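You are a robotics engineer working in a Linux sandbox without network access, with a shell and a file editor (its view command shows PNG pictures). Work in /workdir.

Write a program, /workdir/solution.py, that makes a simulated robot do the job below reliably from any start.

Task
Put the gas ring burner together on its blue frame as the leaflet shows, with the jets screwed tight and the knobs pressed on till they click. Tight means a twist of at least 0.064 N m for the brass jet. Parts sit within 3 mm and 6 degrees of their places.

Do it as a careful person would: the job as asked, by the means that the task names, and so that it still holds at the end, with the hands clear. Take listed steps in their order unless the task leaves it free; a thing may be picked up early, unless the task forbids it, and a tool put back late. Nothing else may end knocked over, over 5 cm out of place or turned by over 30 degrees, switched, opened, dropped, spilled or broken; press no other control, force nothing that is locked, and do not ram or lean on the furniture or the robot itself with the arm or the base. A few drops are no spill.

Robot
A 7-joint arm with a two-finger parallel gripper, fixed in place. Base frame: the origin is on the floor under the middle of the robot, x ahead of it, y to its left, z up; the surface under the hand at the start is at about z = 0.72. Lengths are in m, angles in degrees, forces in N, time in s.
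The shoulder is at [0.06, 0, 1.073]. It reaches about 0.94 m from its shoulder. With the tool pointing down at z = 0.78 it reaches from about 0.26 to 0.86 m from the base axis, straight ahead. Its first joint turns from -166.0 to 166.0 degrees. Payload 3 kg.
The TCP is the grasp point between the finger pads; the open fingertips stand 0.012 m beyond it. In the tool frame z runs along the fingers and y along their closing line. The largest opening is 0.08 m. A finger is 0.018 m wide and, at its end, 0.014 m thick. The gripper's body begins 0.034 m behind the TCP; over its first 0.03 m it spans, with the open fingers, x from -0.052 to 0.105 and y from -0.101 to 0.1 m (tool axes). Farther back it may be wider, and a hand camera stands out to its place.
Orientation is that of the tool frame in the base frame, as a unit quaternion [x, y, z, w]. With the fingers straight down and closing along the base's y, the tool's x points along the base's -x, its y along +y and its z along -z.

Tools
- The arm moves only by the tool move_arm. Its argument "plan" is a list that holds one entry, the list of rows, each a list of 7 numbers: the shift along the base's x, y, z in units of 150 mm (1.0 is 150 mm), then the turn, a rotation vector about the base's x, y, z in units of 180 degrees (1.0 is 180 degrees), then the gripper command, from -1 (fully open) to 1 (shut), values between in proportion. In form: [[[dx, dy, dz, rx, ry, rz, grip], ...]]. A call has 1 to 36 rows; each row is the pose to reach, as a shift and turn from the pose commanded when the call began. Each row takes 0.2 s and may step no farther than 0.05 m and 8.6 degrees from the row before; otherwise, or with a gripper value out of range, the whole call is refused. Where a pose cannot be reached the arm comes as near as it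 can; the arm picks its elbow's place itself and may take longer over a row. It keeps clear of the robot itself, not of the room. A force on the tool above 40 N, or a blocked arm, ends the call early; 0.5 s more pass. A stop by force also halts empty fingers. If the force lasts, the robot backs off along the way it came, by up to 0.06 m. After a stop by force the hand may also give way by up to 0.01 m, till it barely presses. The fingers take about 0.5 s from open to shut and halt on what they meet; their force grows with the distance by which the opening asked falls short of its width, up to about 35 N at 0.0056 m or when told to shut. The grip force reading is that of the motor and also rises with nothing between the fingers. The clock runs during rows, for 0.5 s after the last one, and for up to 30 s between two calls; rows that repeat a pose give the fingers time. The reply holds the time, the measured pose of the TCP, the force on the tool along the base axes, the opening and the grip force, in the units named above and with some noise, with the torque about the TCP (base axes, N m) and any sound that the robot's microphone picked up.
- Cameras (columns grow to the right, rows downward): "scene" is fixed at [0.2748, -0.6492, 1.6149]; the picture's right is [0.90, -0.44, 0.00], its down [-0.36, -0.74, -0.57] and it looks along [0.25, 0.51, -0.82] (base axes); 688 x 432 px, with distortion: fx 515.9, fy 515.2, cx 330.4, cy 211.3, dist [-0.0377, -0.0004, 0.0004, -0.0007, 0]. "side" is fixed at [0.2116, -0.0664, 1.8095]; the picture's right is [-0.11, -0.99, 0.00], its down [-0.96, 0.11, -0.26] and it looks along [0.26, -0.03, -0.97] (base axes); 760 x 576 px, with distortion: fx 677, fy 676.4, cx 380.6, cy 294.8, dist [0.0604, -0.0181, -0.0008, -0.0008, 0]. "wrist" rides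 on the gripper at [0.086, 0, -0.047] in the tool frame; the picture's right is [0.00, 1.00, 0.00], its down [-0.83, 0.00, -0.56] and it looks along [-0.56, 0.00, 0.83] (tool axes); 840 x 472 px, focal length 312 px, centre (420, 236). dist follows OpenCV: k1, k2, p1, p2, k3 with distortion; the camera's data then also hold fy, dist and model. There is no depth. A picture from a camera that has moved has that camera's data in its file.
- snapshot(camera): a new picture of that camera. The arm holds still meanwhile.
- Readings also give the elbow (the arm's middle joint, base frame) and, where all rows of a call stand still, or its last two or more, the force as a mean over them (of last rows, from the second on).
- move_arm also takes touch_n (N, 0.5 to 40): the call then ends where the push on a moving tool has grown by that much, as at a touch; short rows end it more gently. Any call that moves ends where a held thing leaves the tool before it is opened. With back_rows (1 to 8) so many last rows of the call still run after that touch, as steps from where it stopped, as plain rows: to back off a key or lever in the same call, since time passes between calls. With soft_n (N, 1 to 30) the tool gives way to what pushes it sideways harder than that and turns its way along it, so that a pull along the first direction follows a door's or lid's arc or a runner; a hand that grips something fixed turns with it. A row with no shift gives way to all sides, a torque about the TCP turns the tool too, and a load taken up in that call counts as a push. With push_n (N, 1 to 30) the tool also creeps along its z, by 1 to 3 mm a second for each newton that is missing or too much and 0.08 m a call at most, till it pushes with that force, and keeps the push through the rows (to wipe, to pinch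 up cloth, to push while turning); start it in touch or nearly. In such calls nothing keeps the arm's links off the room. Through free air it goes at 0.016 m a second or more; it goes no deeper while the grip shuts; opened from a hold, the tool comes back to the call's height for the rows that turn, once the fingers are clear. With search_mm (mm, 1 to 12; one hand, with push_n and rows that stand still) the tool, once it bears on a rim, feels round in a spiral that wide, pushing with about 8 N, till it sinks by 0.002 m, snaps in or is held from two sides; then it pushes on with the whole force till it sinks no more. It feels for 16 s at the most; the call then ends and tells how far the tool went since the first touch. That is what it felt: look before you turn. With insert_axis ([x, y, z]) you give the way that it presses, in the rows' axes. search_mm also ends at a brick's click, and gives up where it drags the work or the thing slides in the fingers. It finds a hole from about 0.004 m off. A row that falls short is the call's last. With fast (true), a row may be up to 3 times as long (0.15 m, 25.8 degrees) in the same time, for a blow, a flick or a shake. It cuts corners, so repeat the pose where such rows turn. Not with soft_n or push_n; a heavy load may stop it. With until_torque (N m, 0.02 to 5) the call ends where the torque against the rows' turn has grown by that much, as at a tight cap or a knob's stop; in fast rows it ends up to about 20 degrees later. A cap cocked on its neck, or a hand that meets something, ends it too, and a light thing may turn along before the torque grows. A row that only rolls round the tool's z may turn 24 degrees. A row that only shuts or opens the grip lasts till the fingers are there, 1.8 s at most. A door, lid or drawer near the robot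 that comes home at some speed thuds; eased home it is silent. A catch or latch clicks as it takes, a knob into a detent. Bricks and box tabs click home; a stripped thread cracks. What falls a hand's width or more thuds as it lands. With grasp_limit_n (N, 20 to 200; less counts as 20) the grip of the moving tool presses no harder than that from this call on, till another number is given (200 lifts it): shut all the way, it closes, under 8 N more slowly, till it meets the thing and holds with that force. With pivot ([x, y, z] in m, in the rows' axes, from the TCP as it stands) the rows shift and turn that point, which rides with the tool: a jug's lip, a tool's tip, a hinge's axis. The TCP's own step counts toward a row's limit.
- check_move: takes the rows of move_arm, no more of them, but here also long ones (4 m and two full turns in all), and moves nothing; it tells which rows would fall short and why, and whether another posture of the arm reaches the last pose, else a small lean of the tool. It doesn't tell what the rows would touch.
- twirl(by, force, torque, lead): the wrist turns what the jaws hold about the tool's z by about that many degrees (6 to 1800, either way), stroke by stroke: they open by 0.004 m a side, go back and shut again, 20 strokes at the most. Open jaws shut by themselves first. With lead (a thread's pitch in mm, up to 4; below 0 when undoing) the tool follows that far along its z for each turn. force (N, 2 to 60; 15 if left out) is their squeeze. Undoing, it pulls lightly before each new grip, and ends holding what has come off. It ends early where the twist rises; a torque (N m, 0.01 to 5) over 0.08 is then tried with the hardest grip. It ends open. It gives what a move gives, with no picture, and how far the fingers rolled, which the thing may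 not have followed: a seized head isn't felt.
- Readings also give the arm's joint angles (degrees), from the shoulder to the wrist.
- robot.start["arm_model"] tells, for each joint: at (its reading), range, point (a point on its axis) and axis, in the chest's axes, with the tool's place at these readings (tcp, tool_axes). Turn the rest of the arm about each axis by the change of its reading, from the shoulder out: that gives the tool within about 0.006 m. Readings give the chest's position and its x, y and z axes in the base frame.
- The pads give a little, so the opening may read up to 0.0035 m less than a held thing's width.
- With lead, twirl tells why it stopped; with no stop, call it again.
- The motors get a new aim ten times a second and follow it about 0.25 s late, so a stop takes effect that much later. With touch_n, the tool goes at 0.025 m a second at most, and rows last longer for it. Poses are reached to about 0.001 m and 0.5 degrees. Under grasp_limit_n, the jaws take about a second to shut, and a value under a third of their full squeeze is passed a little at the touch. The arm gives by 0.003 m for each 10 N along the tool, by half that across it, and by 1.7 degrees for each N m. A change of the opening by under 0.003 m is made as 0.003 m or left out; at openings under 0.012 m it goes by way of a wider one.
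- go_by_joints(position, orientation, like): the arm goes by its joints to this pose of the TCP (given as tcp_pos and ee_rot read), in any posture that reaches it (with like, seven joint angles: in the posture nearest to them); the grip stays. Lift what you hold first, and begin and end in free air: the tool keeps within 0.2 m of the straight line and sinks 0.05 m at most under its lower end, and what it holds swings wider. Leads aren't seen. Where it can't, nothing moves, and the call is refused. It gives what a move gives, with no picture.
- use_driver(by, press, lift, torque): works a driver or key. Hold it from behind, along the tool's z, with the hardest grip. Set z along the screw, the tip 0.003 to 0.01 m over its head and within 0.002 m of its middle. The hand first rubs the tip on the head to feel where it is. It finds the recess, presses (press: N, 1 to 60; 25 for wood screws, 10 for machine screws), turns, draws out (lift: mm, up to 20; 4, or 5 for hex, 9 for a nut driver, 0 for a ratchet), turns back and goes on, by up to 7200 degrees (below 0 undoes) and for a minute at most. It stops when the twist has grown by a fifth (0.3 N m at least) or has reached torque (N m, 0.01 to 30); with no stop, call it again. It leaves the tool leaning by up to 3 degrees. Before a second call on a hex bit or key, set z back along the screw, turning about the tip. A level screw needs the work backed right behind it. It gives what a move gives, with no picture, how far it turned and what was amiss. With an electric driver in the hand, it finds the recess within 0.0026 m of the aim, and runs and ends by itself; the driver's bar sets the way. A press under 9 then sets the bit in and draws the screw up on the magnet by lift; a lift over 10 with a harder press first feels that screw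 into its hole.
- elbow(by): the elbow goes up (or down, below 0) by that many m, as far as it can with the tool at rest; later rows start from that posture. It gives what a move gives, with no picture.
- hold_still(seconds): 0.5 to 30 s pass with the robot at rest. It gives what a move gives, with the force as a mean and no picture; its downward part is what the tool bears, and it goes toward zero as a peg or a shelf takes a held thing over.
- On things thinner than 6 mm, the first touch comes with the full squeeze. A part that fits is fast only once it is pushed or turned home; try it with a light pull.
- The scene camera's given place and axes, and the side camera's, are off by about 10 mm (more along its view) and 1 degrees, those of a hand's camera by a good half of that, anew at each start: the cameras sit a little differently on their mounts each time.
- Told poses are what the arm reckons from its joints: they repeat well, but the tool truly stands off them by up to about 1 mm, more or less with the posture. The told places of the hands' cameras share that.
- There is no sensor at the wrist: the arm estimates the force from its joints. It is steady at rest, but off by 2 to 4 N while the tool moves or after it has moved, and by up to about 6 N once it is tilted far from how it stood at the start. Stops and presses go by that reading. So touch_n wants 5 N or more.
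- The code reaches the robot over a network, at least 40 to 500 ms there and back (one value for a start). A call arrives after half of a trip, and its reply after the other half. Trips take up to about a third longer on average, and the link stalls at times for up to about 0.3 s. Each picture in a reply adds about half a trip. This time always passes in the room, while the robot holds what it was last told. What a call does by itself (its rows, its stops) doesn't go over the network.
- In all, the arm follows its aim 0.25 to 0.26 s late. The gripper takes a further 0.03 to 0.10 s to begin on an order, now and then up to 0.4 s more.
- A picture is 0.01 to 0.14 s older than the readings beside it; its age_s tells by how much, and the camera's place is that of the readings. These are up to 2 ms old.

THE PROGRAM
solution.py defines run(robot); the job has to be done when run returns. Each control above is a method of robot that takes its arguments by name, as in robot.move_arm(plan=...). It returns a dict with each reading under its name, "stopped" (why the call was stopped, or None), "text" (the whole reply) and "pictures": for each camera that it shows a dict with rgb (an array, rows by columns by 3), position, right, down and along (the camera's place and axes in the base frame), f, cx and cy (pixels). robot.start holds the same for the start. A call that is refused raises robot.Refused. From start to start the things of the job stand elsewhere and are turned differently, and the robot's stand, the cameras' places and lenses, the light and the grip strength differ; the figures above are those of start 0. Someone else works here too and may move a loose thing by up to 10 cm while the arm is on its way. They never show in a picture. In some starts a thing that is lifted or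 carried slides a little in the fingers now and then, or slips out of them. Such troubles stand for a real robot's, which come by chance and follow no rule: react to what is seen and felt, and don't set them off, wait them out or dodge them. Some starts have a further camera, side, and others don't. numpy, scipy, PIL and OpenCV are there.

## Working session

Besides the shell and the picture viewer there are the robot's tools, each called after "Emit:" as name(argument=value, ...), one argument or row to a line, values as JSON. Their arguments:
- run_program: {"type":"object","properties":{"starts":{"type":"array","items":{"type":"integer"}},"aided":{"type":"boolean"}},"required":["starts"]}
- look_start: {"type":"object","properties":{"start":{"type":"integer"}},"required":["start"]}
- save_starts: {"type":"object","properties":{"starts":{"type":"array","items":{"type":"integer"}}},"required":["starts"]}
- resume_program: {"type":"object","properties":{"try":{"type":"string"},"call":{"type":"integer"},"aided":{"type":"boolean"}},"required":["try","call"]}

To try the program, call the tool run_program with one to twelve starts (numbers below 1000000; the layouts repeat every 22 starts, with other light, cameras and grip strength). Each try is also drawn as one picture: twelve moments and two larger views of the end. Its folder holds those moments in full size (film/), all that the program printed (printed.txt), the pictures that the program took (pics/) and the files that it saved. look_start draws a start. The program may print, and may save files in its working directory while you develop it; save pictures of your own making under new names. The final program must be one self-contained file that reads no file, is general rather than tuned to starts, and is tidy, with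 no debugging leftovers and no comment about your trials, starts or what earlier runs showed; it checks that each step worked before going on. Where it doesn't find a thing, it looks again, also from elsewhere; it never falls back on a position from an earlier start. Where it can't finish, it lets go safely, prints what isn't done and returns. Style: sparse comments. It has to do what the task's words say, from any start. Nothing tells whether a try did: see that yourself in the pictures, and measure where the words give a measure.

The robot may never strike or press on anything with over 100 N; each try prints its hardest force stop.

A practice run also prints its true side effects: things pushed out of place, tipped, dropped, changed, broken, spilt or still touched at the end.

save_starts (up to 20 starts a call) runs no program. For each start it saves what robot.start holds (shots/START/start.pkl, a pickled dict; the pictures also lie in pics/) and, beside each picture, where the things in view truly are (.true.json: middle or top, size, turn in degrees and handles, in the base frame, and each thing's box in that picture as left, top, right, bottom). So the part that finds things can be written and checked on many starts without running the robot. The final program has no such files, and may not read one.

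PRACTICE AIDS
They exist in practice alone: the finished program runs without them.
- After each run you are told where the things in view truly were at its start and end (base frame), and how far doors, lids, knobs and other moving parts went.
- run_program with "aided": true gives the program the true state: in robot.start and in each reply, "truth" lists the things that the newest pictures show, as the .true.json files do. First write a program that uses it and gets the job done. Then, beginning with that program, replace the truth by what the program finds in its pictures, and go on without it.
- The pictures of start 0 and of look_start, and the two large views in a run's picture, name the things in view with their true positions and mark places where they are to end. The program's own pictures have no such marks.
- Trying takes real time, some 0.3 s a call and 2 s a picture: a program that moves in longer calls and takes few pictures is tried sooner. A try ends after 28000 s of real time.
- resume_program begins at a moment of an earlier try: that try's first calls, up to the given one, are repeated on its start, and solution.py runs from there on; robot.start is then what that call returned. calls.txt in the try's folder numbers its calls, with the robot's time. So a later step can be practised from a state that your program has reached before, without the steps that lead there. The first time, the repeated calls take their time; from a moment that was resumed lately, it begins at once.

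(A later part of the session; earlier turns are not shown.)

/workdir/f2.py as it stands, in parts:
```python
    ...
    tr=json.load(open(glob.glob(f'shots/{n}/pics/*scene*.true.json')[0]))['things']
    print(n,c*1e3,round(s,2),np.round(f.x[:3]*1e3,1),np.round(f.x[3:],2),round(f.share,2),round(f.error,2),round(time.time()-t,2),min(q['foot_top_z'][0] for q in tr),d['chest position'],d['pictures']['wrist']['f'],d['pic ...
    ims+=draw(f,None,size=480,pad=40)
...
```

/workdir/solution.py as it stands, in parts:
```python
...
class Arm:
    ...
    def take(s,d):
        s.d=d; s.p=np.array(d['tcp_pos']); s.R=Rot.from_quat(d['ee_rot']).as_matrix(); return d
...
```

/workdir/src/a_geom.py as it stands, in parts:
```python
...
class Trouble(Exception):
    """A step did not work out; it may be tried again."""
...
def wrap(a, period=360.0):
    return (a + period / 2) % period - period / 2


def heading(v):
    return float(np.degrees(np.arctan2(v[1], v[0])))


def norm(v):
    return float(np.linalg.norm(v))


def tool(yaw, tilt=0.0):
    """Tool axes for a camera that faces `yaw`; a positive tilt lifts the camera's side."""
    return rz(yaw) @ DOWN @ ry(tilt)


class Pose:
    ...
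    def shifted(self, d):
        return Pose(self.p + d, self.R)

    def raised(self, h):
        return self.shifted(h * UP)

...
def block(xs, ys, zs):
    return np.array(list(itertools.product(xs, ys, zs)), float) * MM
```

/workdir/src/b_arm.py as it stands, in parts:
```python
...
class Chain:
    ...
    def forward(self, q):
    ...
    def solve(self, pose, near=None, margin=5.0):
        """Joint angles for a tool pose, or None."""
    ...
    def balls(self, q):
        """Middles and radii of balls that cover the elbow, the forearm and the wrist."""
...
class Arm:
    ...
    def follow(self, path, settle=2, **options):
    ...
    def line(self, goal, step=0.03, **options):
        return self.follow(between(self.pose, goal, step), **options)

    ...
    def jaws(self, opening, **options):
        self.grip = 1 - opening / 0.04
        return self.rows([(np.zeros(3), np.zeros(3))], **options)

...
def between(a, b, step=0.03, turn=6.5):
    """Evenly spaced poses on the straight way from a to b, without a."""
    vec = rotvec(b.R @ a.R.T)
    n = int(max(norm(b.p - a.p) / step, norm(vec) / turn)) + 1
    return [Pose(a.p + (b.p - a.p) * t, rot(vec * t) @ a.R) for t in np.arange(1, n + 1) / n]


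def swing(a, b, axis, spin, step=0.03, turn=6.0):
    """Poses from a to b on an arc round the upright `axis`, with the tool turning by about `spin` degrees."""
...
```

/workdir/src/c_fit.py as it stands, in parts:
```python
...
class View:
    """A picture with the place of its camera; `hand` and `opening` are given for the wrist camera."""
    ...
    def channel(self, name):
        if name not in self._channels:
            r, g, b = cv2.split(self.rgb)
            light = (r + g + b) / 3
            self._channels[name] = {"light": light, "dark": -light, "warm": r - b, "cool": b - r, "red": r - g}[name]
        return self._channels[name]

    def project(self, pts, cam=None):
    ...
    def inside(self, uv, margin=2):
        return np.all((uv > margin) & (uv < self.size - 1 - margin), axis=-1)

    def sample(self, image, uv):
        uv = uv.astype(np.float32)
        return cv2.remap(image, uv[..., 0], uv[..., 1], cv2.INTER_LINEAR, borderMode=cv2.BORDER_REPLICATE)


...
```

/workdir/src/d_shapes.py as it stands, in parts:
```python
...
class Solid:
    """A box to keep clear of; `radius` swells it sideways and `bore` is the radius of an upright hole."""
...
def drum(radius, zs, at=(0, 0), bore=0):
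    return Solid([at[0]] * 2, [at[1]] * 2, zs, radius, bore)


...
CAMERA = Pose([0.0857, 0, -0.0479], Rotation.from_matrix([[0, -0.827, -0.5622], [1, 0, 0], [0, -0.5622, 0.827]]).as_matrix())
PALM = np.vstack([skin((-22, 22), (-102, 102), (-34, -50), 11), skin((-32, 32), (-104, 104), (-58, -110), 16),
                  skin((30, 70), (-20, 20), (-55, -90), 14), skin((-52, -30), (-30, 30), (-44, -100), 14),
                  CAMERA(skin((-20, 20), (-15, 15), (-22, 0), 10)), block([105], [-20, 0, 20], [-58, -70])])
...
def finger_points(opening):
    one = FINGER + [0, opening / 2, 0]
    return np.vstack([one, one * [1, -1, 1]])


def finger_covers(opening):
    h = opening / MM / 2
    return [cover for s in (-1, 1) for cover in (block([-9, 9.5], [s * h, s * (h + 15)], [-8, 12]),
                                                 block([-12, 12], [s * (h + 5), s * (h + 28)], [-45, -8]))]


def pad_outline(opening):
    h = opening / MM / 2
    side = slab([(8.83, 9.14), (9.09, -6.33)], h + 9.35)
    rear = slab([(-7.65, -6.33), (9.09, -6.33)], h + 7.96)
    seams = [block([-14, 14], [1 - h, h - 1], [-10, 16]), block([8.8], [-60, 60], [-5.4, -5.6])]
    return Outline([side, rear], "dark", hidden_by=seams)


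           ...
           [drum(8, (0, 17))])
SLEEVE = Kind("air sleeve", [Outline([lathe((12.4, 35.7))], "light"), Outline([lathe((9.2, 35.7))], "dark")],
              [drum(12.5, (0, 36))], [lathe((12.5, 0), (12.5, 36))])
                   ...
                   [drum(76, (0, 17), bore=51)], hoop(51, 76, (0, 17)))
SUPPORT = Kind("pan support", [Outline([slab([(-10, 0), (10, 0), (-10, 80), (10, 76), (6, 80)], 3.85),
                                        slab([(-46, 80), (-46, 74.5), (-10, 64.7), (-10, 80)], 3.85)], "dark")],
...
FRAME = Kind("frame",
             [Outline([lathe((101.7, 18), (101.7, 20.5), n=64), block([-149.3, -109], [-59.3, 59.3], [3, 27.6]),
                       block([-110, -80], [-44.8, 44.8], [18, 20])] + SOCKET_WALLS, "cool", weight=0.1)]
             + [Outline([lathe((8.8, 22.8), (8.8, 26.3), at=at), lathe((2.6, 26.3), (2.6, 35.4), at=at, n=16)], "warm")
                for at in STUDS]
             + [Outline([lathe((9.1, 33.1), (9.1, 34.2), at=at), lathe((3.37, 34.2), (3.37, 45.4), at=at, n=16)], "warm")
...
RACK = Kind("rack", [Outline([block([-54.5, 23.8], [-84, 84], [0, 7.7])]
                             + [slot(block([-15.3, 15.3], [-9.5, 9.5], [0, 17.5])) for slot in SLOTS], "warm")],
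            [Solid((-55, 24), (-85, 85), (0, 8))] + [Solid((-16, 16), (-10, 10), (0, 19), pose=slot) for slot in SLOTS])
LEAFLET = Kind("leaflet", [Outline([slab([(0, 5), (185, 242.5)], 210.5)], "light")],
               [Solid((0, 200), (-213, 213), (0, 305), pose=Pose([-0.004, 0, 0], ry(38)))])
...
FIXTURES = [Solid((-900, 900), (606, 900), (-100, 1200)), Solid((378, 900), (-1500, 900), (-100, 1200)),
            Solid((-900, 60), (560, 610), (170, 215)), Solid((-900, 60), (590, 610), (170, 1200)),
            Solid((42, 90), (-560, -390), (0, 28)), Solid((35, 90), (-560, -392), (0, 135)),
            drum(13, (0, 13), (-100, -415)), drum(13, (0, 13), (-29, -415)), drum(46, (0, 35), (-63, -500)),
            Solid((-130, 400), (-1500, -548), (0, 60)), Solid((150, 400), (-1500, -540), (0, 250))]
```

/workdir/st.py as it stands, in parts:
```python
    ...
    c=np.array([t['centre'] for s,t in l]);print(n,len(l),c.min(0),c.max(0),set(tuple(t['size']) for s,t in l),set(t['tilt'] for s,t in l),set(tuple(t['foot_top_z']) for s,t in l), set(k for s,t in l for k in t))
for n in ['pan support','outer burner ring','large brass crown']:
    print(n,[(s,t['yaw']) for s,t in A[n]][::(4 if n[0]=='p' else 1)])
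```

View /workdir/v/a.png

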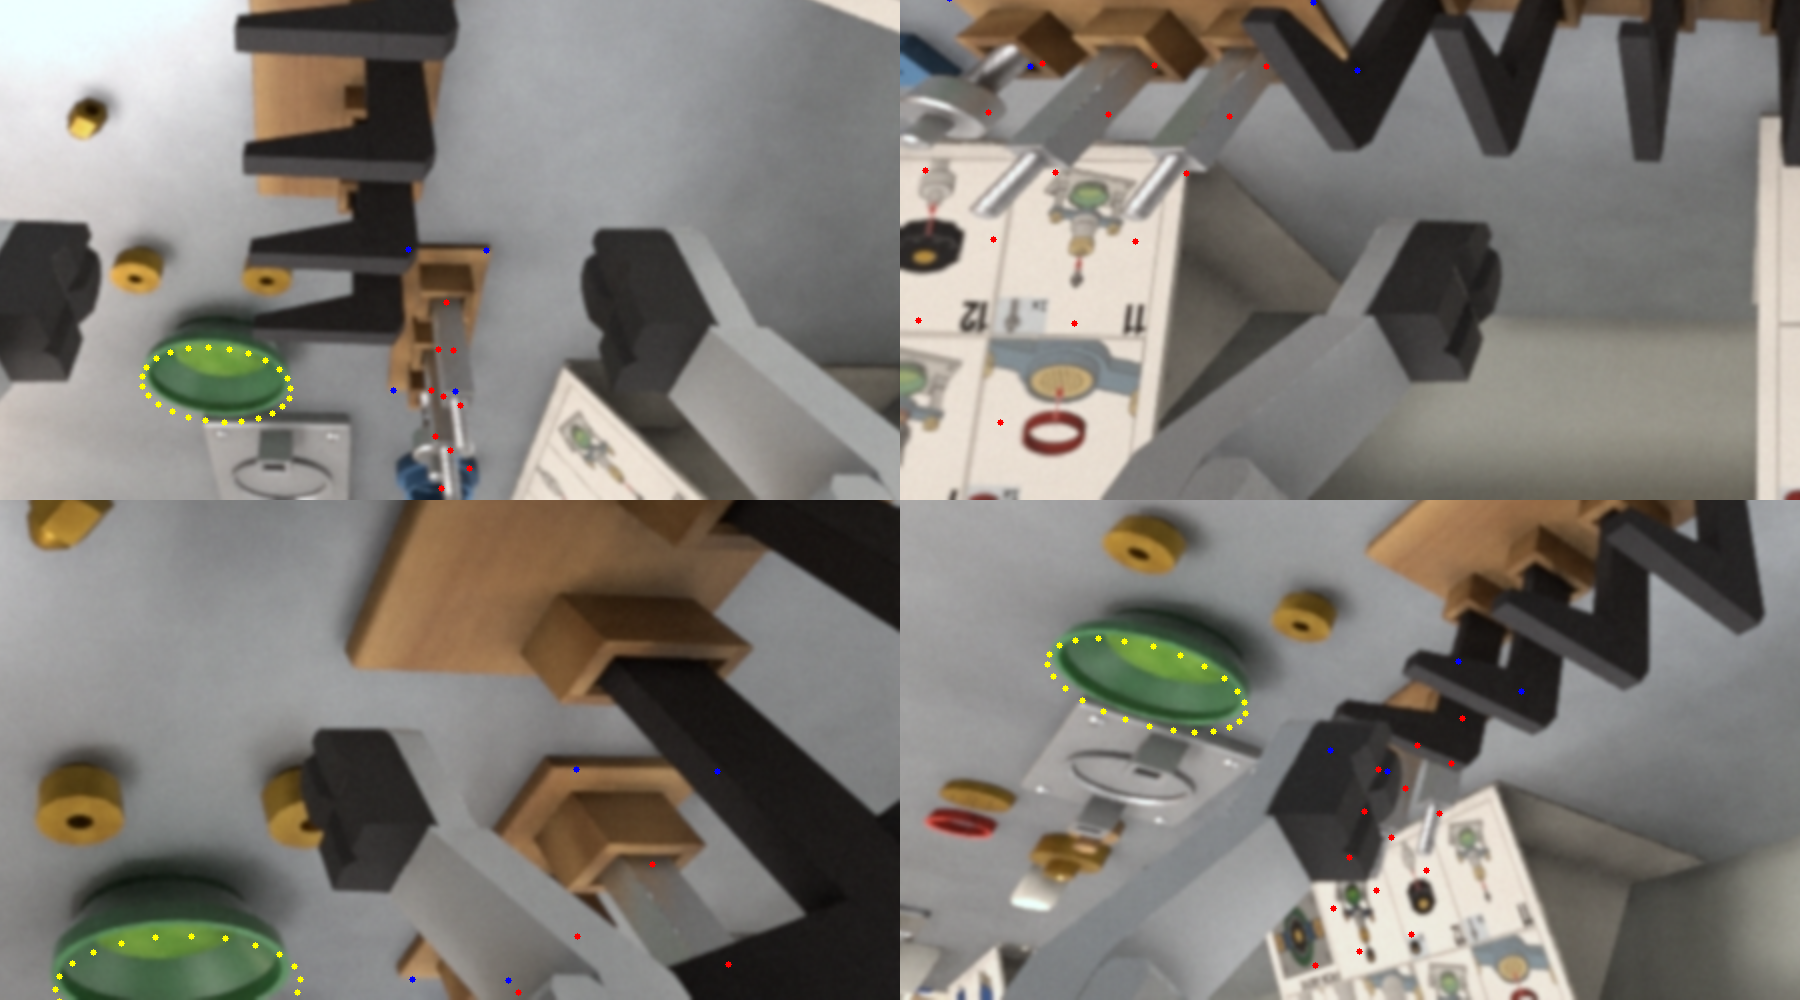

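```bash
cd /workdir && python - <<'E'
s=open('src/d_shapes.py').read()
s=s.replace("Solid((42, 90), (-560, -390), (0, 28)), Solid((35, 90), (-560, -392), (0, 135)),","Solid((39, 87), (-560, -389), (0, 28)), Solid((48, 78), (-560, -402), (0, 105)),")
s=s.replace("drum(46, (0, 35), (-63, -500))","drum(44, (0, 28), (-63, -498))")
open('src/d_shapes.py','w').write(s)
E
cat > src/e_bench.py <<'E'


# ---------------------------------------------------------------- what stands where, and ways round it

class Thing:
    def __init__(self, kind, pose):
        self.kind, self.pose = kind, pose
        self.seat = None

    def hulls(self):
        return [self.pose(h) for h in self.kind.hulls]

    @property
    def middle(self):
        return self.pose([0, 0, self.kind.height / 2])


class Grasp:
    """The tool's pose in a part's axes, the part's width there and the opening to come with."""

    def __init__(self, hand, width, gap, cost):
        self.hand, self.width, self.gap, self.cost = hand, width * MM, gap * MM, cost


class Bench:
    def __init__(self, arm):
        self.arm, self.chain = arm, arm.chain
        self.frame = None
        self.things = []
        self.held = self.in_hand = None

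    @property
    def top(self):
        return self.frame.pose.p[2]

    def all(self, kind):
        return [t for t in self.things if t.kind is kind]

    def distance(self, pts, skip=()):
        """How far each point is from the nearest thing other than the worktop."""
        middle = pts.mean(axis=0)
        reach = np.linalg.norm(pts - middle, axis=1).max() + 0.03
        groups = [(t.pose, t.kind.solids) for t in self.things if t is not self.held and t not in skip]
        nearest = np.full(len(pts), 0.03)
        for pose, solids in groups + [(self.frame.pose, FIXTURES)]:
            back = pose.inv()
            near = [s for s in solids if norm(back(middle) - s.pose.p) < reach + s.reach]
            if near:
                own = back(pts)
                for solid in near:
                    nearest = np.minimum(nearest, solid.distance(own))
        return nearest

    def room(self, hand, opening, skip=(), load=False):
        """The hand's least clearance; the palm, and a carried part, count as 3 mm larger."""
        fingers = hand(finger_points(opening))
        bulk = hand(np.vstack([PALM, self.in_hand(self.held.kind.points)]) if load else PALM)
        d = self.distance(np.vstack([fingers, bulk]), skip)
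        return min(d[:len(fingers)].min(), d[len(fingers):].min() - 3 * MM, bulk[:, 2].min() - self.top - 3 * MM)

    def posture(self, hand, near=None):
        """Joint angles for a pose, if the arm reaches it with its links clear."""
        q = self.chain.solve(hand, near)
        if q is None or self.frame is None:
            return q
        middles, radii = self.chain.balls(q)
        own = self.frame.pose.inv()(middles)
        gaps = [s.distance(own) for s in FIXTURES] + [own[:, 2]]
        gaps += [t.kind.solids[0].distance(t.pose.inv()(middles)) for t in self.all(LEAFLET)]
        return q if np.all(np.min(gaps, axis=0) > radii) else None

    def access(self, hand, opening, skip=(), rise=0.09):
        """The least clearance on the way straight down to a pose; below zero if there is no way."""
        least = 1.0
        for h in np.linspace(0, rise, 4):
            least = min(least, self.room(hand.raised(h), opening, skip))
            if least < 1 * MM:
                return -1.0
        q = self.posture(hand)
        if q is None or self.posture(hand.raised(rise), q) is None:
            return -1.0
        return least

    def route(self, goal):
        """Up, across and down to `goal`, as low as is safe."""
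        start, q = self.arm.pose, self.arm.joints
        end = self.posture(goal)
        if end is None:
            return None
        spin = (end[0] - q[0] - q[2] * np.cos(np.radians(q[1]))) - (end[6] - q[6])
        direct = heading((goal.R @ start.R.T)[:, 0] - np.cross(UP, (goal.R @ start.R.T)[:, 1]))
        spin += wrap(direct - spin)
        for level in (0.04, 0.07, 0.10, 0.13, 0.16, 0.20, 0.25, 0.31, 0.38):
            a, b = (pose.raised(max(0.0, self.top + level - pose.p[2])) for pose in (start, goal))
            across = swing(a, b, self.chain.shoulder, spin)
            wanted = min(0.015, min(self.room(p, self.arm.opening, load=bool(self.held)) for p in (a, b)) - MM)
            if wanted < 0.008 and norm(a.p - b.p) + abs(spin) * MM > 0.03:
                continue
            fine = swing(a, b, self.chain.shoulder, spin, 0.015, 6.0)
            if all(self.room(p, self.arm.opening, load=bool(self.held)) >= wanted for p in fine) \
                    and all(self.posture(p) is not None or not 0 < k < len(across) - 1 for k, p in enumerate(across)):
                up = between(start, a) if a.p[2] > start.p[2] else []
                return up + across + (between(b, goal) if b.p[2] > goal.p[2] else [])
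        return None
E
cat > src/f_eyes.py <<'E'


# ---------------------------------------------------------------- measuring with the wrist camera

def nudge(x):
    return Pose(x[:3], rot(x[3:6]))


def stand(x, top):
    return Pose([x[0], x[1], top], rz(x[2]))


class Eyes:
    def __init__(self, arm, bench):
        self.arm, self.bench = arm, bench
        self.mount = CAMERA

    def look(self):
        return self.wrist_view(self.arm.robot.snapshot(camera="wrist"))

    def wrist_view(self, reply):
        view = View(reply["pictures"]["wrist"], opening=self.arm.opening)
        view.hand = Pose(self.arm.pose.p, view.told.R @ CAMERA.R.T)
        view.cam = view.hand * self.mount
        return view

    def find_pads(self, view):
        """A first estimate of the camera's seat, from the dark pads on the light fingers."""
        h = view.opening / MM / 2
        dark = np.vstack([block([9], [h + 2, h + 5, h + 8], [-4, 0, 4, 8]), block([-6, 0, 6], [h + 3, h + 6.5], [-6.3])])
        light = np.vstack([block([9.2], [h + 10.5, h + 12.5], [-4, 0, 4]), block([-6, 0, 6], [h + 9.5], [-8.5])])
        steps = np.arange(-24, 25, 1.5)
        shifts = block(steps, steps[6:-6], steps)
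        level = np.log(view.channel("light") + 0.03)
        dark, light = (view.sample(level, view.project(np.vstack([p, p * [1, -1, 1]]) - shifts[:, None], CAMERA))
                       for p in (dark, light))
        shift = shifts[np.argmax(light.mean(axis=1) - dark.mean(axis=1) - dark.std(axis=1))]
        fit = Fit(lambda x: [(view, CAMERA * nudge(x), [pad_outline(view.opening)], [])],
                  [*CAMERA.R.T @ shift, 0, 0, 0], [0.01] * 3 + [0.7] * 3, (5, 3, 2, 2))
        if fit.share > 0.6:
            self.mount = CAMERA * nudge(fit.x)
        return fit.share > 0.6

    def covers(self, view, thing=None):
        """Solids that may hide some of a thing: the fingers, what they hold and what stands before it."""
        bench, out = self.bench, []
        if view.hand is not None:
            out += [view.hand(c) for c in finger_covers(view.opening)]
            if bench.held and bench.held is not thing:
                out += [(view.hand * bench.in_hand)(h) for h in bench.held.kind.hulls]
        if thing is None or thing is bench.held:
            return out
        eye = view.cam.p
        for other in bench.things:
            if other in (thing, bench.held) or other.kind in (FRAME, RACK, LEAFLET):
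                continue
            for solid in other.hulls():
                ahead = ((solid - eye) @ view.cam.R[:, 2]).min() > 0.02
                before = norm((solid.mean(axis=0) - eye)[:2]) < norm((thing.middle - eye)[:2])
                above = solid[:, 2].min() > thing.middle[2] - 2 * MM
                if ahead and (before or above or thing.kind in (FRAME, RACK, LEAFLET)) \
                        and norm(other.middle - thing.middle) < 0.12 + thing.kind.radius:
                    out.append(solid)
        return out

    def calibrate(self, views, pad_views):
        """Fits the camera's seat on the hand and the frame's place together."""
        frame, mount = self.bench.frame, self.mount
        covers = [self.covers(v, frame) for v in views]

        def scene(x):
            seat, pose = mount * nudge(x), stand(x[6:], x[9])
            outlines = [o.moved(pose) for o in FRAME.outlines]
            return [(v, v.hand * seat, outlines, c) for v, c in zip(views, covers)] + \
                   [(v, seat, [pad_outline(v.opening)], []) for v in pad_views]

        fit = Fit(scene, [0] * 6 + [*frame.pose.p[:2], frame.pose.yaw, self.bench.top],
                  [0.003] * 3 + [1] * 3 + [0.005, 0.005, 2, 0.001], (8, 6, 4, 3, 2, 2))
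        if fit.share > 0.6:
            self.mount, frame.pose = mount * nudge(fit.x), stand(fit.x[6:], fit.x[9])
        return fit

    def measure(self, thing, views, guess=None, spread=(4, 4, 0.01, 0.001, 0.001, 10), reaches=(10, 6, 4, 2, 2),
                outlines=None):
        """Fits a thing's pose; `spread` is the doubt in mm and degrees, along and about the base's axes."""
        guess, outlines = guess or thing.pose, outlines or thing.kind.outlines
        middle = guess([0, 0, thing.kind.height / 2])
        covers = [self.covers(v, thing) for v in views]

        def place(x):
            return Pose(middle) * nudge(x) * Pose(-middle) * guess

        def scene(x):
            moved = [o.moved(place(x)) for o in outlines]
            return [(v, v.cam, moved, c) for v, c in zip(views, covers)]

        fit = Fit(scene, np.zeros(6), np.multiply(spread, [MM] * 3 + [1] * 3), reaches)
        fit.pose = place(fit.x)
        return fit

    def measure_held(self, view, outlines=None, start=np.zeros(6), spread=(3, 0.2, 3, 1, 5, 1)):
        """Fits how the held part sits between the pads."""
        bench = self.bench
        outlines, covers = outlines or bench.held.kind.outlines, finger_covers(view.opening)
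        guess = nudge(start) * bench.in_hand

        def scene(x):
            return [(view, self.mount, [o.moved(nudge(x) * guess) for o in outlines], covers)]

        fit = Fit(scene, np.zeros(6), np.multiply(spread, [MM] * 3 + [1] * 3), (14, 9, 6, 4, 2, 2))
        fit.pose = nudge(fit.x) * guess
        return fit
E
ls runs/005_start0/pics | head -8; head -c 600 runs/005_start0/pics/*wrist.json | head -20; head -12 runs/005_start0/calls.txt
```

```text
000_scene.json
000_scene.png
000_side.json
000_side.png
000_wrist.json
000_wrist.png
005_wrist.json
005_wrist.png
==> runs/005_start0/pics/000_wrist.json <==
{"position": [0.3456, 0.0814, 1.0533], "right": [0.0007, 1.0, -0.0015], "down": [0.8269, 0.0003, 0.5624], "along": [0.5624, -0.0017, -0.8269], "f": 312.4, "cx": 420.0, "cy": 236.0, "age_s": 0.104}
==> runs/005_start0/pics/005_wrist.json <==
{"position": [0.4649, -0.139, 0.957], "right": [0.0005, 1.0, -0.0021], "down": [0.8271, 0.0008, 0.5619], "along": [0.5619, -0.002, -0.8271], "f": 312.4, "cx": 420.0, "cy": 236.0, "age_s": 0.097}
==> runs/005_start0/pics/008_wrist.json <==
{"position": [0.5567, -0.1393, 0.9551], "right": [0.0031, 1.0, 0.0014], "down": [0.9691, -0.0033, 0.2466], "along": [0.2466, 0.0006, -0.9691], "f": 312.4, "cx": 420.0, "cy": 236.0, "age_s": 0.093}
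==> runs/005_start0/pics/012_wrist.json <==
{"position": [0.51, -0.1393, 0.8905], "right": [0.0009, 1.0, -0.0009], "down": [0.8271, -0.0003, 0.562], "along": [0.562, -0.0013, -0.8271], "f": 312.4, "cx": 420.0, "cy": 236.0, "age_s": 0.095}
==> runs/005_start0/pics/015_wrist.json <==
{"position": [0.5309, -0.0609, 0.9076], "right": [0.7079, 0.7063, 0.0], "down": [0.5844, -0.5858, 0.5614], "along": [0.3965, -0.3974, -0.8276], "f": 312.4, "cx": 420.0, "cy": 236.0, "age_s": 0.114}
==> runs/005_start0/pics/019_wrist.json <==
{"position": [0.6101, -0.0285, 0.9072], "right": [1.0, -0.0002, 0.001], "down": [-0.0008, -0.8275, 0.5615], "along": [0.0007, -0.5615, -0.8275], "f": 312.4, "cx": 420.0, "cy": 236.0, "age_s": 0.104}
==> runs/005_start0/pics/022_wrist.json <==
{"position": [0.6102, -0.0918, 0.9347], "right": [1.0, 0.0008, -0.0021], "down": [0.0013, -0.9687, 0.2484], "along": [-0.0018, -0.2484, -0.9686], "f": 312.4, "cx": 420.0, "cy": 236.0, "age_s": 0.113}
==> runs/005_start0/pics/026_wrist.json <==
{"position": [0.6542, -0.0628, 0.9416], "right": [0.866, -0.5001, 0.0039], "down": [-0.4574, -0.7888, 0.4108], "along": [-0.2023, -0.3575, -0.9118], "f": 312.4, "cx": 420.0, "cy": 236.0, "age_s": 0.087}
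==> runs/005_start0/pics/030_wrist.json <==
{"position": [0.529, 0.0003, 0.859], "right": [0.8657, 0.5007, -0.002], "down": [0.2948, -0.5063, 0.8104], "along": [0.4047, -0.7021, -0.5859], "f": 312.4, "cx": 420.0, "cy": 236.0, "age_s": 0.099}
==> runs/005_start0/pics/033_wrist.json <==
{"position": [0.4318, -0.1404, 0.8707], "right": [-0.0007, 1.0, -0.0001], "down": [0.5864, 0.0004, 0.81], "along": [0.81, 0.0004, -0.5864], "f": 312.4, "cx": 420.0, "cy": 236.0, "age_s": 0.087}
1 2.8 s move_arm
2 3.9 s move_arm
3 5.1 s hold_still
4 5.3 s snapshot
5 6.7 s move_arm
6 7.8 s hold_still
7 8.0 s snapshot
8 9.6 s move_arm
9 10.7 s hold_still
10 10.9 s snapshot
11 13.9 s move_arm
12 15.0 s hold_still
```

```bash
cd /workdir && cat > src/g_grasps.py <<'E'


# ---------------------------------------------------------------- ways to hold the parts

LYING = np.array([[0, 0, 1], [1, 0, 0], [0, 1, 0]], float)
AROUND = range(0, 360, 15)
LEANS = (0, -10, 10, -20, 20, -30, 30, -40, 42)


def tip_depth(tilt):
    """How far the fingers' lowest corner lies under the TCP, in mm."""
    return 12 * np.cos(np.radians(tilt)) + 9 * abs(np.sin(np.radians(tilt)))


def pinch(point, yaw, tilt, tips, x=0.0):
    """The tool with the fingertips `tips` mm high and `point` (mm) at `x` across the pads."""
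    R = tool(yaw, tilt)
    rise = tips + tip_depth(tilt) - point[2]
    z = -(rise + R[2, 0] * x) / R[2, 2]
    return Pose((np.array(point) - R @ [x, 0, z]) * MM, R)


def standing_grasps(kind):
    """Grasps on a part that stands as it is to be mounted, in its own axes."""
    if kind in (RING, LARGE_CROWN):
        middle, width, z, tips = (63, 34, 16, 5) if kind is RING else (63.7, 25, 10, 5)
        return [Grasp(Pose(R=rz(a)) * pinch((0, middle, z), yaw, tilt, tips), width, width + 14, abs(tilt) / 5)
                for a in AROUND for yaw in (0, 180) for tilt in (0, -10, 10)]
    if kind is SUPPORT:
        return [Grasp(pinch((-1, 0, 70), yaw, tilt, 59), 8, 24, abs(tilt) / 10) for yaw in (0, 180) for tilt in LEANS]
    if kind is JET:
        return [Grasp(pinch((0, 0, 6), yaw, 0, 2), 14, 28, 0) for yaw in range(0, 360, 60)]
    width, z, tips = {SLEEVE: (25, 27, 17), HEAD: (56, 20, 14), SMALL_CROWN: (47.6, 12, 6.5), KNOB: (31, 13, 4)}[kind]
    return [Grasp(pinch((0, 0, z), yaw, tilt, tips), width, width + 14, abs(tilt) / 10) for yaw in AROUND for tilt in LEANS]
E
cat > x1.py <<'E'


class Job:
    def __init__(self, robot):
        self.arm = Arm(robot); self.bench = Bench(self.arm); self.eyes = Eyes(self.arm, self.bench)

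    def show(self, tag):
        a = self.arm; d = a.reply
        fr = self.bench.frame.pose.inv()(a.pose.p) / MM if self.bench.frame else a.pose.p
        print(f'[{d["clock"]:.0f}] {tag}', np.round(fr, 1), 'F', d['ft_force'], 'M', d['moment'], 'op', d['opening'], 'gf', d['grip_force'], 'q', np.round(a.joints).astype(int).tolist(), 'stop', d['stopped'],
              [l for l in d['text'].split('\n') if l.split(':')[0] not in ('clock','tcp_pos','ee_rot','ft_force','moment','opening','grip_force','joint angles','elbow','chest position','chest axes') and not l.startswith('joints allow')])

    def travel(self, goal, opening=None):
        arm = self.arm
        path = self.bench.route(goal)
        if path is None: raise Trouble('no way')
        if opening is not None: arm.grip = 1 - opening / .04
        ok = arm.follow(path)
        if not ok: self.show('travel stop'); raise Trouble('stopped')
        q = self.bench.chain.solve(arm.pose)
        e = norm(self.bench.chain.forward(q)[1][3] - arm.reply['elbow']) if q is not None else 0
        if e > .05:
            self.show('elbow off %.3f' % e)
            arm.take(arm.robot.elbow(by=0.3)); self.show('elbow')
        if norm(arm.pose.p - goal.p) > 2 * MM: self.show('short'); arm.line(goal)

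    def vantage(self, target, dist, yaw, tilt):
        R = tool(yaw, tilt)
        return Pose(target - R @ (CAMERA.p + dist * CAMERA.R[:, 2]), R)

    def begin(self):
        arm, bench, eyes = self.arm, self.bench, self.eyes
        start = arm.robot.start
        v0 = eyes.wrist_view(start)
        print('pads', eyes.find_pads(v0))
        fixed = [View(p) for n, p in start['pictures'].items() if n != 'wrist']
        pose = coarse_frame(fixed)
        bench.frame = Thing(FRAME, pose)
        bench.things = [bench.frame, Thing(LEAFLET, pose * Pose([.119, 0, 0]))]
        c = pose([-.04, 0, .03])
        views = []
        for yaw, tilt, dist in [(0, 15, .28), (-80, 10, .22), (0, 0, .2), (80, 10, .22), (40, -15, .22)]:
            self.travel(self.vantage(c, dist, pose.yaw + yaw, tilt), .016 if len(views) == 4 else .08)
            views.append(eyes.look())
            if len(views) == 1:
                f = eyes.measure(bench.frame, views, spread=(30, 30, .01, .001, .001, 3), reaches=(40, 25, 15, 8, 4, 3), outlines=FRAME.outlines[:1])
                print('frame', f.pose.p, f.pose.yaw, f.share); bench.frame.pose = f.pose; c = f.pose([-.04, 0, .03])
                bench.things[1].pose = f.pose * Pose([.119, 0, 0])
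                add_truth(bench, arm.robot)
        f = eyes.calibrate(views, [v0, views[0], views[-1]])
        print('calib', f.x, f.share, f.error, np.sqrt(np.diag(f.cov)))

    def plan(self, thing, seat, yaws, grasps=None):
        bench = self.bench; best = None; n = 0
        facing = bench.frame.pose.yaw
        def turn(h): return abs(wrap(heading(h.R[:, 1]) - 90 - heading(h.p - bench.chain.shoulder) - 20))
        gs = sorted(grasps or standing_grasps(thing.kind), key=lambda g: g.cost + turn(thing.pose * g.hand) / 120)
        for g in gs:
            hand = thing.pose * g.hand
            room = bench.access(hand, g.gap)
            if room < 0: continue
            for yaw in sorted(yaws, key=lambda y: turn(bench.frame.pose * seat * Pose(R=rz(y)) * g.hand)):
                goal = seat * Pose(R=rz(yaw)); h2 = bench.frame.pose * goal * g.hand
                r2 = bench.access(h2, g.width + 4 * MM, skip=[thing])
                if r2 > 0:
                    cost = g.cost + (turn(hand) + turn(h2)) / 120 + max(0, 6 - room / MM) * .3
                    if best is None or cost < best[0]: best = cost, g, goal, room, r2
                    n += 1
                    break
            if n >= 8: break
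        if best: print('plan', thing.kind.name, 'cost %.1f rooms %.1f %.1f' % (best[0], best[3] / MM, best[4] / MM))
        return best and best[1:3]

    def inspect(self, thing):
        v = self.eyes.look()
        rnd = thing.kind not in (JET, RING, SUPPORT)
        f = self.eyes.measure(thing, [v], spread=(4, 4, .01, .001, .001, .001 if rnd else 10))
        if thing.kind is JET and thing.pose.lean < 10:
            f = max([self.eyes.measure(thing, [v], f.pose * Pose(R=rz(a))) for a in (0, 20, 40)], key=lambda f: f.share - f.error)
        print('inspect', thing.kind.name, np.round((f.pose.p - thing.pose.p) / MM, 1), 'yaw %.1f share %.2f err %.2f' % (f.x[5], f.share, f.error), np.round(f.pose.p, 4), truth_near(self.arm.robot, f.pose.p))
        thing.pose = f.pose

    def pick(self, thing, g, look=True):
        arm, bench = self.arm, self.bench
        hand = thing.pose * g.hand
        if look:
            back = -hand.R[:, 2] if hand.R[2, 0] > 0 else UP
            self.travel(hand.shifted(back * .07), g.gap)
            self.inspect(thing)
            hand = thing.pose * g.hand
        self.travel(hand.raised(.025), g.gap)
        arm.line(hand, touch_n=8); self.show('at grasp, off %s' % np.round((arm.pose.p - hand.p) / MM, 1))
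        arm.jaws(0); self.show('shut')
        bench.held, bench.in_hand = thing, arm.pose.inv() * thing.pose
        bench.in_hand.p[1] = g.hand.inv().p[1]
        arm.shift(UP * .03); self.show('lifted')
        v = self.eyes.look(); f = self.eyes.measure_held(v); print('held', np.round(f.x * [1e3, 1e3, 1e3, 1, 1, 1], 1), 'share %.2f err %.2f' % (f.share, f.error))

    def release(self, gap, up=.04):
        arm, bench = self.arm, self.bench
        bench.held.pose = arm.pose * bench.in_hand; bench.held = None
        arm.jaws(gap); self.show('opened'); arm.shift(UP * up)

    def hover(self, goal, above):
        arm, bench, eyes = self.arm, self.bench, self.eyes
        self.travel((bench.frame.pose * goal * bench.in_hand.inv()).raised(above)); self.show('hover')
        v = eyes.look(); f = eyes.measure_held(v); print('held', np.round(f.x * [1e3, 1e3, 1e3, 1, 1, 1], 1), 'share %.2f err %.2f' % (f.share, f.error))
        g = eyes.measure(bench.frame, [v], spread=(1, 1, .3, .001, .001, .3), reaches=(4, 3, 2, 2)); print('frame', np.round(g.x * [1e3, 1e3, 1e3, 1, 1, 1], 2), 'share %.2f err %.2f' % (g.share, g.error))
        return g.pose, f

    def lower(self, hand, above, beyond=.003):
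        arm = self.arm
        arm.line(hand.raised(above)); self.show('above, off %s' % np.round((arm.pose.p - hand.raised(above).p) / MM, 1))
        arm.shift(-UP * (above + beyond), step=.005, touch_n=7, settle=0)
        self.show('down, part at %s' % np.round(self.bench.frame.pose.inv()((arm.pose * self.bench.in_hand).p) / MM, 1))

    def stand_jet(self, thing):
        arm, bench = self.arm, self.bench
        psi = heading(thing.pose.R[:, 2]); c = (thing.pose([0, 0, .005]) - UP * bench.top) / MM
        for yaw, t1, t2 in [(psi, 45, -28), (psi + 180, -25, 48)]:
            hand = pinch(c, yaw, t1, 1.8, -t1 / 13).raised(bench.top)
            r = bench.access(hand, .028); print('stand', yaw, t1, r)
            if r > 0: break
        else: return False
        self.pick(thing, Grasp(thing.pose.inv() * hand, 16, 28, 0))
        spots = sorted([bench.frame.pose([x, y, 0]) for x in np.arange(-.33, -.15, .03) for y in np.arange(-.3, .3, .03)], key=lambda p: norm(p - bench.frame.pose([-.24, 0, 0])))
        for spot in spots:
            if bench.distance(np.array([spot + UP * .01]))[0] < .03: continue
            R = tool(heading(spot - bench.chain.shoulder), t2)
            part = Pose(R=R) * bench.in_hand
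            low = min(part(JET.points)[:, 2].min() - .0005, -(tip_depth(t2) + 1.6) * MM)
            hand = Pose(spot - part.p * [1, 1, 0] - UP * low, R)
            if bench.access(hand, .03) > .005: break
        self.travel(hand.raised(.02)); arm.line(hand, touch_n=7); self.show('set, jet low %.1f' % (((arm.pose * bench.in_hand)(JET.points)[:, 2].min() - bench.top) / MM))
        self.release(.028)
        thing.pose = Pose([*thing.pose.p[:2], bench.top], rz(heading(hand.R[:, 1])))
        return True

    def jet(self, thing, at):
        arm, bench = self.arm, self.bench
        if not self.stand_jet(thing): print('cannot stand'); return
        seat = Pose([at[0] * MM, at[1] * MM, .0263])
        self.travel(self.vantage(thing.middle, .14, heading(thing.middle - bench.chain.shoulder), 0)); self.inspect(thing)
        g, goal = self.plan(thing, seat, AROUND)
        self.pick(thing, g, look=False)
        fr, f = self.hover(goal, .018)
        self.lower(fr * goal * bench.in_hand.inv(), .012, 0)
        self.eyes.look()
        for k in range(5):
            arm.take(arm.robot.twirl(by=720, force=20, torque=0.075, lead=0.8)); self.show('twirl')
            if k == 0: bench.held = None
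            self.eyes.look(); print(truth_near(arm.robot, arm.pose.p))
            if 'tight' in arm.reply['text'] or 'twist' in arm.reply['text']: break
        arm.grip = 1 - arm.opening / .04
        thing.pose = bench.frame.pose * goal; thing.seat = seat
        arm.shift(UP * .05)

    def simple(self, thing, seat, yaws, entry, beyond=.012):
        arm, bench = self.arm, self.bench
        p = self.plan(thing, seat, yaws)
        if not p: print('no plan', thing.kind.name); return
        g, goal = p
        self.pick(thing, g)
        fr, f = self.hover(goal, entry + .012)
        self.lower(fr * goal * bench.in_hand.inv(), entry + .004, beyond)
        self.eyes.look()
        if thing.kind is KNOB:
            for k in range(3):
                arm.shift(-UP * .003, step=.002); self.show('press')
        self.release(g.width + .006, .06); thing.seat = seat
        self.eyes.look(); print('placed', truth_near(arm.robot, thing.middle))


def run(robot):
    robot = Spy(robot)
    job = Job(robot); bench = job.bench
    job.begin()
    def seat(at, z): return Pose([at[0] * MM, at[1] * MM, z * MM])
    try:
        for t, at in zip(bench.all(JET), STUDS): job.jet(t, at)
        for t, at in zip(bench.all(SLEEVE), STUDS): job.simple(t, seat(at, 22), AROUND, .022)
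        job.simple(bench.all(RING)[0], seat((0, 0), 52), (0, 180), .008)
        job.simple(bench.all(HEAD)[0], seat((0, 0), 52), AROUND, .008)
        z = (bench.all(HEAD)[0].pose.p[2] - bench.top) / MM + 24
        job.simple(bench.all(SMALL_CROWN)[0], seat((0, 0), z - 3), AROUND, .004)
        z = (bench.all(RING)[0].pose.p[2] - bench.top) / MM + 24
        job.simple(bench.all(LARGE_CROWN)[0], seat((0, 0), z - 3), AROUND, .004)
        for t, s in zip(bench.all(SUPPORT), SOCKETS): job.simple(t, s.raised(.022), (0,), .022)
        for t, at in zip(bench.all(KNOB), STEMS): job.simple(t, seat(at, 35), AROUND, .011, .002)
    finally:
        robot.snapshot(camera='scene'); robot.save()
E
cat > spy.py <<'E'


import json
np.set_printoptions(precision=4, suppress=True, linewidth=220)


class Spy:
    def __init__(self, robot):
        self.r, self.start, self.Refused = robot, robot.start, robot.Refused
        self.n, self.log, self.last, self.truth = 0, {}, robot.start, list(robot.start.get('truth') or [])
        self.log[0] = [self.last['tcp_pos'], self.last['ee_rot'], self.last['opening']]

    def __getattr__(self, name):
        def call(**kw):
            d = getattr(self.r, name)(**kw); self.n += 1
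            if 'tcp_pos' in d: self.last = d
            if d.get('truth'): self.truth = d['truth']
            if name == 'snapshot': self.log[self.n] = [self.last['tcp_pos'], self.last['ee_rot'], self.last['opening']]; print('  pic', self.n)
            return d
        return call

    def save(self):
        json.dump(self.log, open('hands.json', 'w'))


def truth_near(robot, p):
    if not robot.truth: return None
    t = min(robot.truth, key=lambda t: norm(np.subtract(t['centre'], p)))
    return t['name'], t['centre'], t['yaw'], t['tilt'], t['foot_top_z']


def add_truth(bench, robot):
    K = {'air sleeve': SLEEVE, 'outer burner ring': RING, 'inner burner head': HEAD, 'large brass crown': LARGE_CROWN, 'small brass crown': SMALL_CROWN, 'pan support': SUPPORT, 'brass jet': JET, 'red valve knob': KNOB}
    for t in robot.start['truth']:
        k = K[t['name']]; P = Pose([*t['centre'][:2], bench.top], rz(t['yaw']))
        if k is JET: P = P * Pose([-.0085, 0, .007], LYING)
        if k is RING: P = P * Pose(R=rz(90))
        if k is SUPPORT: P = P * Pose([.018, 0, .008])
        bench.things.append(Thing(k, P))
    s = bench.all(SUPPORT)
    bench.things.append(Thing(RACK, Pose(np.mean([t.pose.p for t in s], 0) - UP * .008, s[0].pose.R)))


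def coarse_frame(views):
    cell = .004
    X, Y = np.meshgrid(np.arange(0, 1.1, cell), np.arange(-.8, .9, cell), indexing='ij'); G = np.stack([X, Y, np.full_like(X, .742)], -1); acc = cnt = 0
    for v in views:
        r, g, b = cv2.split(v.rgb); uv = v.project(G); acc = np.maximum(acc, v.sample(np.clip(((b - r) / (b + r + .05) - .08) / .1, 0, 1), uv) * v.inside(uv))
    m = np.zeros((97, 97), np.float32); cv2.circle(m, (48, 48), 26, 1, -1); o = np.zeros_like(m); cv2.circle(o, (48, 48), 34, 1, -1); o -= m
    s = cv2.filter2D(acc.astype(np.float32), -1, m / m.sum() - o / o.sum()); xy = G[np.unravel_index(s.argmax(), s.shape)][:2]
    fits = [Fit(lambda x: [(v, v.cam, [o.moved(stand(x, .72)) for o in FRAME.outlines[:1]], [])], [*xy, yaw], [.015, .015, 8], (8, 5, 3, 2)) for v in views for yaw in (0, 45)]
    return stand(max(fits, key=lambda f: f.share).x, .72)
E
cat src/*.py spy.py x1.py > solution.py && python -c "
import solution as s
print(len(s.PALM),len(s.FINGER),s.CAMERA.R)"
```

```text
832 146 [[ 0.     -0.827  -0.5622]
 [ 1.      0.      0.    ]
 [ 0.     -0.5622  0.827 ]]
```

Emit:
run_program(
  starts=[0],
  aided=true,
)

```text
start 0: the program ran to its end; ended at 463 s after 217 calls; force stops 0; side effects: none; picture: runs/006_start0/film.png
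truly, at the start (base frame, m): air sleeve middle [0.399, -0.197, 0.738], turned 78.0 degrees; air sleeve middle [0.398, -0.26, 0.738], turned 118.0 degrees; air sleeve middle [0.409, -0.386, 0.738], turned 151.0 degrees; outer burner ring middle [0.579, 0.082, 0.732], turned -179.0 degrees; inner burner head middle [0.789, 0.17, 0.732], turned 80.0 degrees; large brass crown middle [0.623, 0.314, 0.728], turned -4.0 degrees; small brass crown middle [0.713, 0.121, 0.729], turned 93.0 degrees; pan support middle [0.661, -0.383, 0.768], turned -2.0 degrees; pan support middle [0.659, -0.426, 0.768], turned -2.0 degrees; pan support middle [0.658, -0.47, 0.768], turned -2.0 degrees; pan support middle [0.656, -0.514, 0.768], turned -2.0 degrees; brass jet middle [0.449, -0.218, 0.727], turned 34.0 degrees; brass jet middle [0.506, -0.321, 0.727], turned 35.0 degrees; brass jet middle [0.544, -0.485, 0.727], turned -120.0 degrees; red valve knob middle [0.456, 0.145, 0.731], turned -68.0 degrees; red valve knob middle [0.336, 0.251, 0.731], turned -13.0 degrees
truly, at the end (base frame, m): air sleeve middle [0.651, -0.18, 0.76], turned 91.0 degrees; air sleeve middle [0.651, -0.243, 0.76], turned 135.0 degrees; air sleeve middle [0.651, -0.117, 0.76], turned -165.0 degrees; outer burner ring middle [0.651, -0.18, 0.781], turned 90.0 degrees; inner burner head middle [0.789, 0.17, 0.732], turned 80.0 degrees; large brass crown middle [0.65, -0.181, 0.795], turned -45.0 degrees; small brass crown middle [0.713, 0.121, 0.729], turned 93.0 degrees; pan support middle [0.708, -0.123, 0.783], turned 45.0 degrees; pan support middle [0.708, -0.238, 0.783], turned -45.0 degrees; pan support middle [0.592, -0.122, 0.783], turned 135.0 degrees; pan support middle [0.592, -0.239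, 0.783], turned -135.0 degrees; brass jet middle [0.449, -0.218, 0.727], turned 34.0 degrees; brass jet middle [0.506, -0.321, 0.727], turned 35.0 degrees; brass jet middle [0.65, -0.117, 0.757], turned 174.0 degrees; red valve knob middle [0.521, -0.216, 0.767], turned -119.0 degrees; red valve knob middle [0.566, -0.138, 0.753], turned -102.0 degrees
aw -0.0 share 0.64 err 0.45 [0.3351 0.2495 0.72  ] ('red valve knob', [0.336, 0.251, 0.731], -13.0, 0, [0.72, 0.742])
[443] at grasp, off [0.1 0.9 0. ] [-314.7  431.2   16.2] F [-0.2, -2.1, -1.2] M [0.23, -0.05, 0.09] op 0.0446 gf 0.1 q [33, 25, 2, 154, -33, 2, 5] stop None ['mean force: [-0.2, -2.13, -1.26]']
[444] shut [-314.7  431.2   16.2] F [-0.5, -2.0, -1.3] M [0.22, -0.06, 0.08] op 0.0305 gf 35.2 q [33, 25, 2, 154, -33, 2, 5] stop None ['mean force: [-0.25, -2.13, -1.18]']
[446] lifted [-314.6  430.9   45.7] F [0.3, -0.6, -1.3] M [0.02, -0.02, -0.07] op 0.0305 gf 35.2 q [25, 18, 10, 157, -29, 6, 2] stop None ['mean force: [0.18, -0.67, -1.11]']
  pic 205
held [-4.8 -0.   2.1  0.2 -2.7  0. ] share 0.75 err 0.46
[451] hover [-128.6   35.9   74. ] F [0.1, -1.3, -0.3] M [0.07, -0.02, 0.08] op 0.0305 gf 34.6 q [-21, 22, 3, 139, -3, 19, -30] stop None ['mean force: [0.05, -1.28, -0.41]']
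  pic 207
held [-3.6  0.   1.2 -0.2 -1.9  0. ] share 0.74 err 0.46
frame [ 0.76  0.29  0.08 -0.    0.   -0.1 ] share 0.72 err 0.47
[453] above, off [ 0.1  0.2 -0.3] [-127.3   36.8   65.8] F [-0.2, -1.2, 0.5] M [0.14, -0.27, 0.18] op 0.0305 gf 34.9 q [-20, 23, 2, 139, -3, 18, -30] stop None ['mean force: [-0.1, -1.05, 0.33]']
[454] down, part at [-128.    36.6   46.2] [-127.2   36.7   62.2] F [-0.4, -0.5, -0.7] M [0.03, -0.1, -0.04] op 0.0305 gf 34.7 q [-20, 24, 2, 139, -3, 18, -30] stop stopped in row 3: the force on the tool changed by as much as was asked; the commanded pose now lies on the row's line, as far along as the tool got ["stopped in row 3: the force on the tool changed by as much as was asked; the commanded pose now lies on the row's line, as far along as the tool got"]
  pic 210
[456] press [-127.1   36.6   62.2] F [-2.8, 0.1, 7.3] M [0.15, -0.03, -0.04] op 0.0305 gf 35.2 q [-20, 24, 2, 139, -3, 18, -30] stop None ['mean force: [-2.87, 0.2, 7.35]']
[457] press [-127.1   36.6   62.2] F [-5.1, 1.1, 14.7] M [0.14, 0.04, -0.04] op 0.0305 gf 34.7 q [-20, 24, 2, 139, -3, 18, -30] stop None ['mean force: [-5.3, 0.96, 14.84]']
[459] press [-127.    36.6   62.2] F [-7.6, 1.8, 22.3] M [0.17, 0.11, -0.04] op 0.0305 gf 34.7 q [-20, 24, 2, 139, -3, 18, -30] stop None ['mean force: [-7.75, 1.71, 22.25]']
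[461] opened [-127.    36.6   62. ] F [0.5, -0.6, -1.3] M [0.0, 0.09, -0.03] op 0.0365 gf 0.0 q [-20, 24, 2, 139, -3, 18, -30] stop None ['mean force: [0.43, -0.68, -1.15]']
  pic 216
placed ('red valve knob', [0.566, -0.138, 0.753], -102.0, 175, [0.74, 0.766])
  pic 217
```

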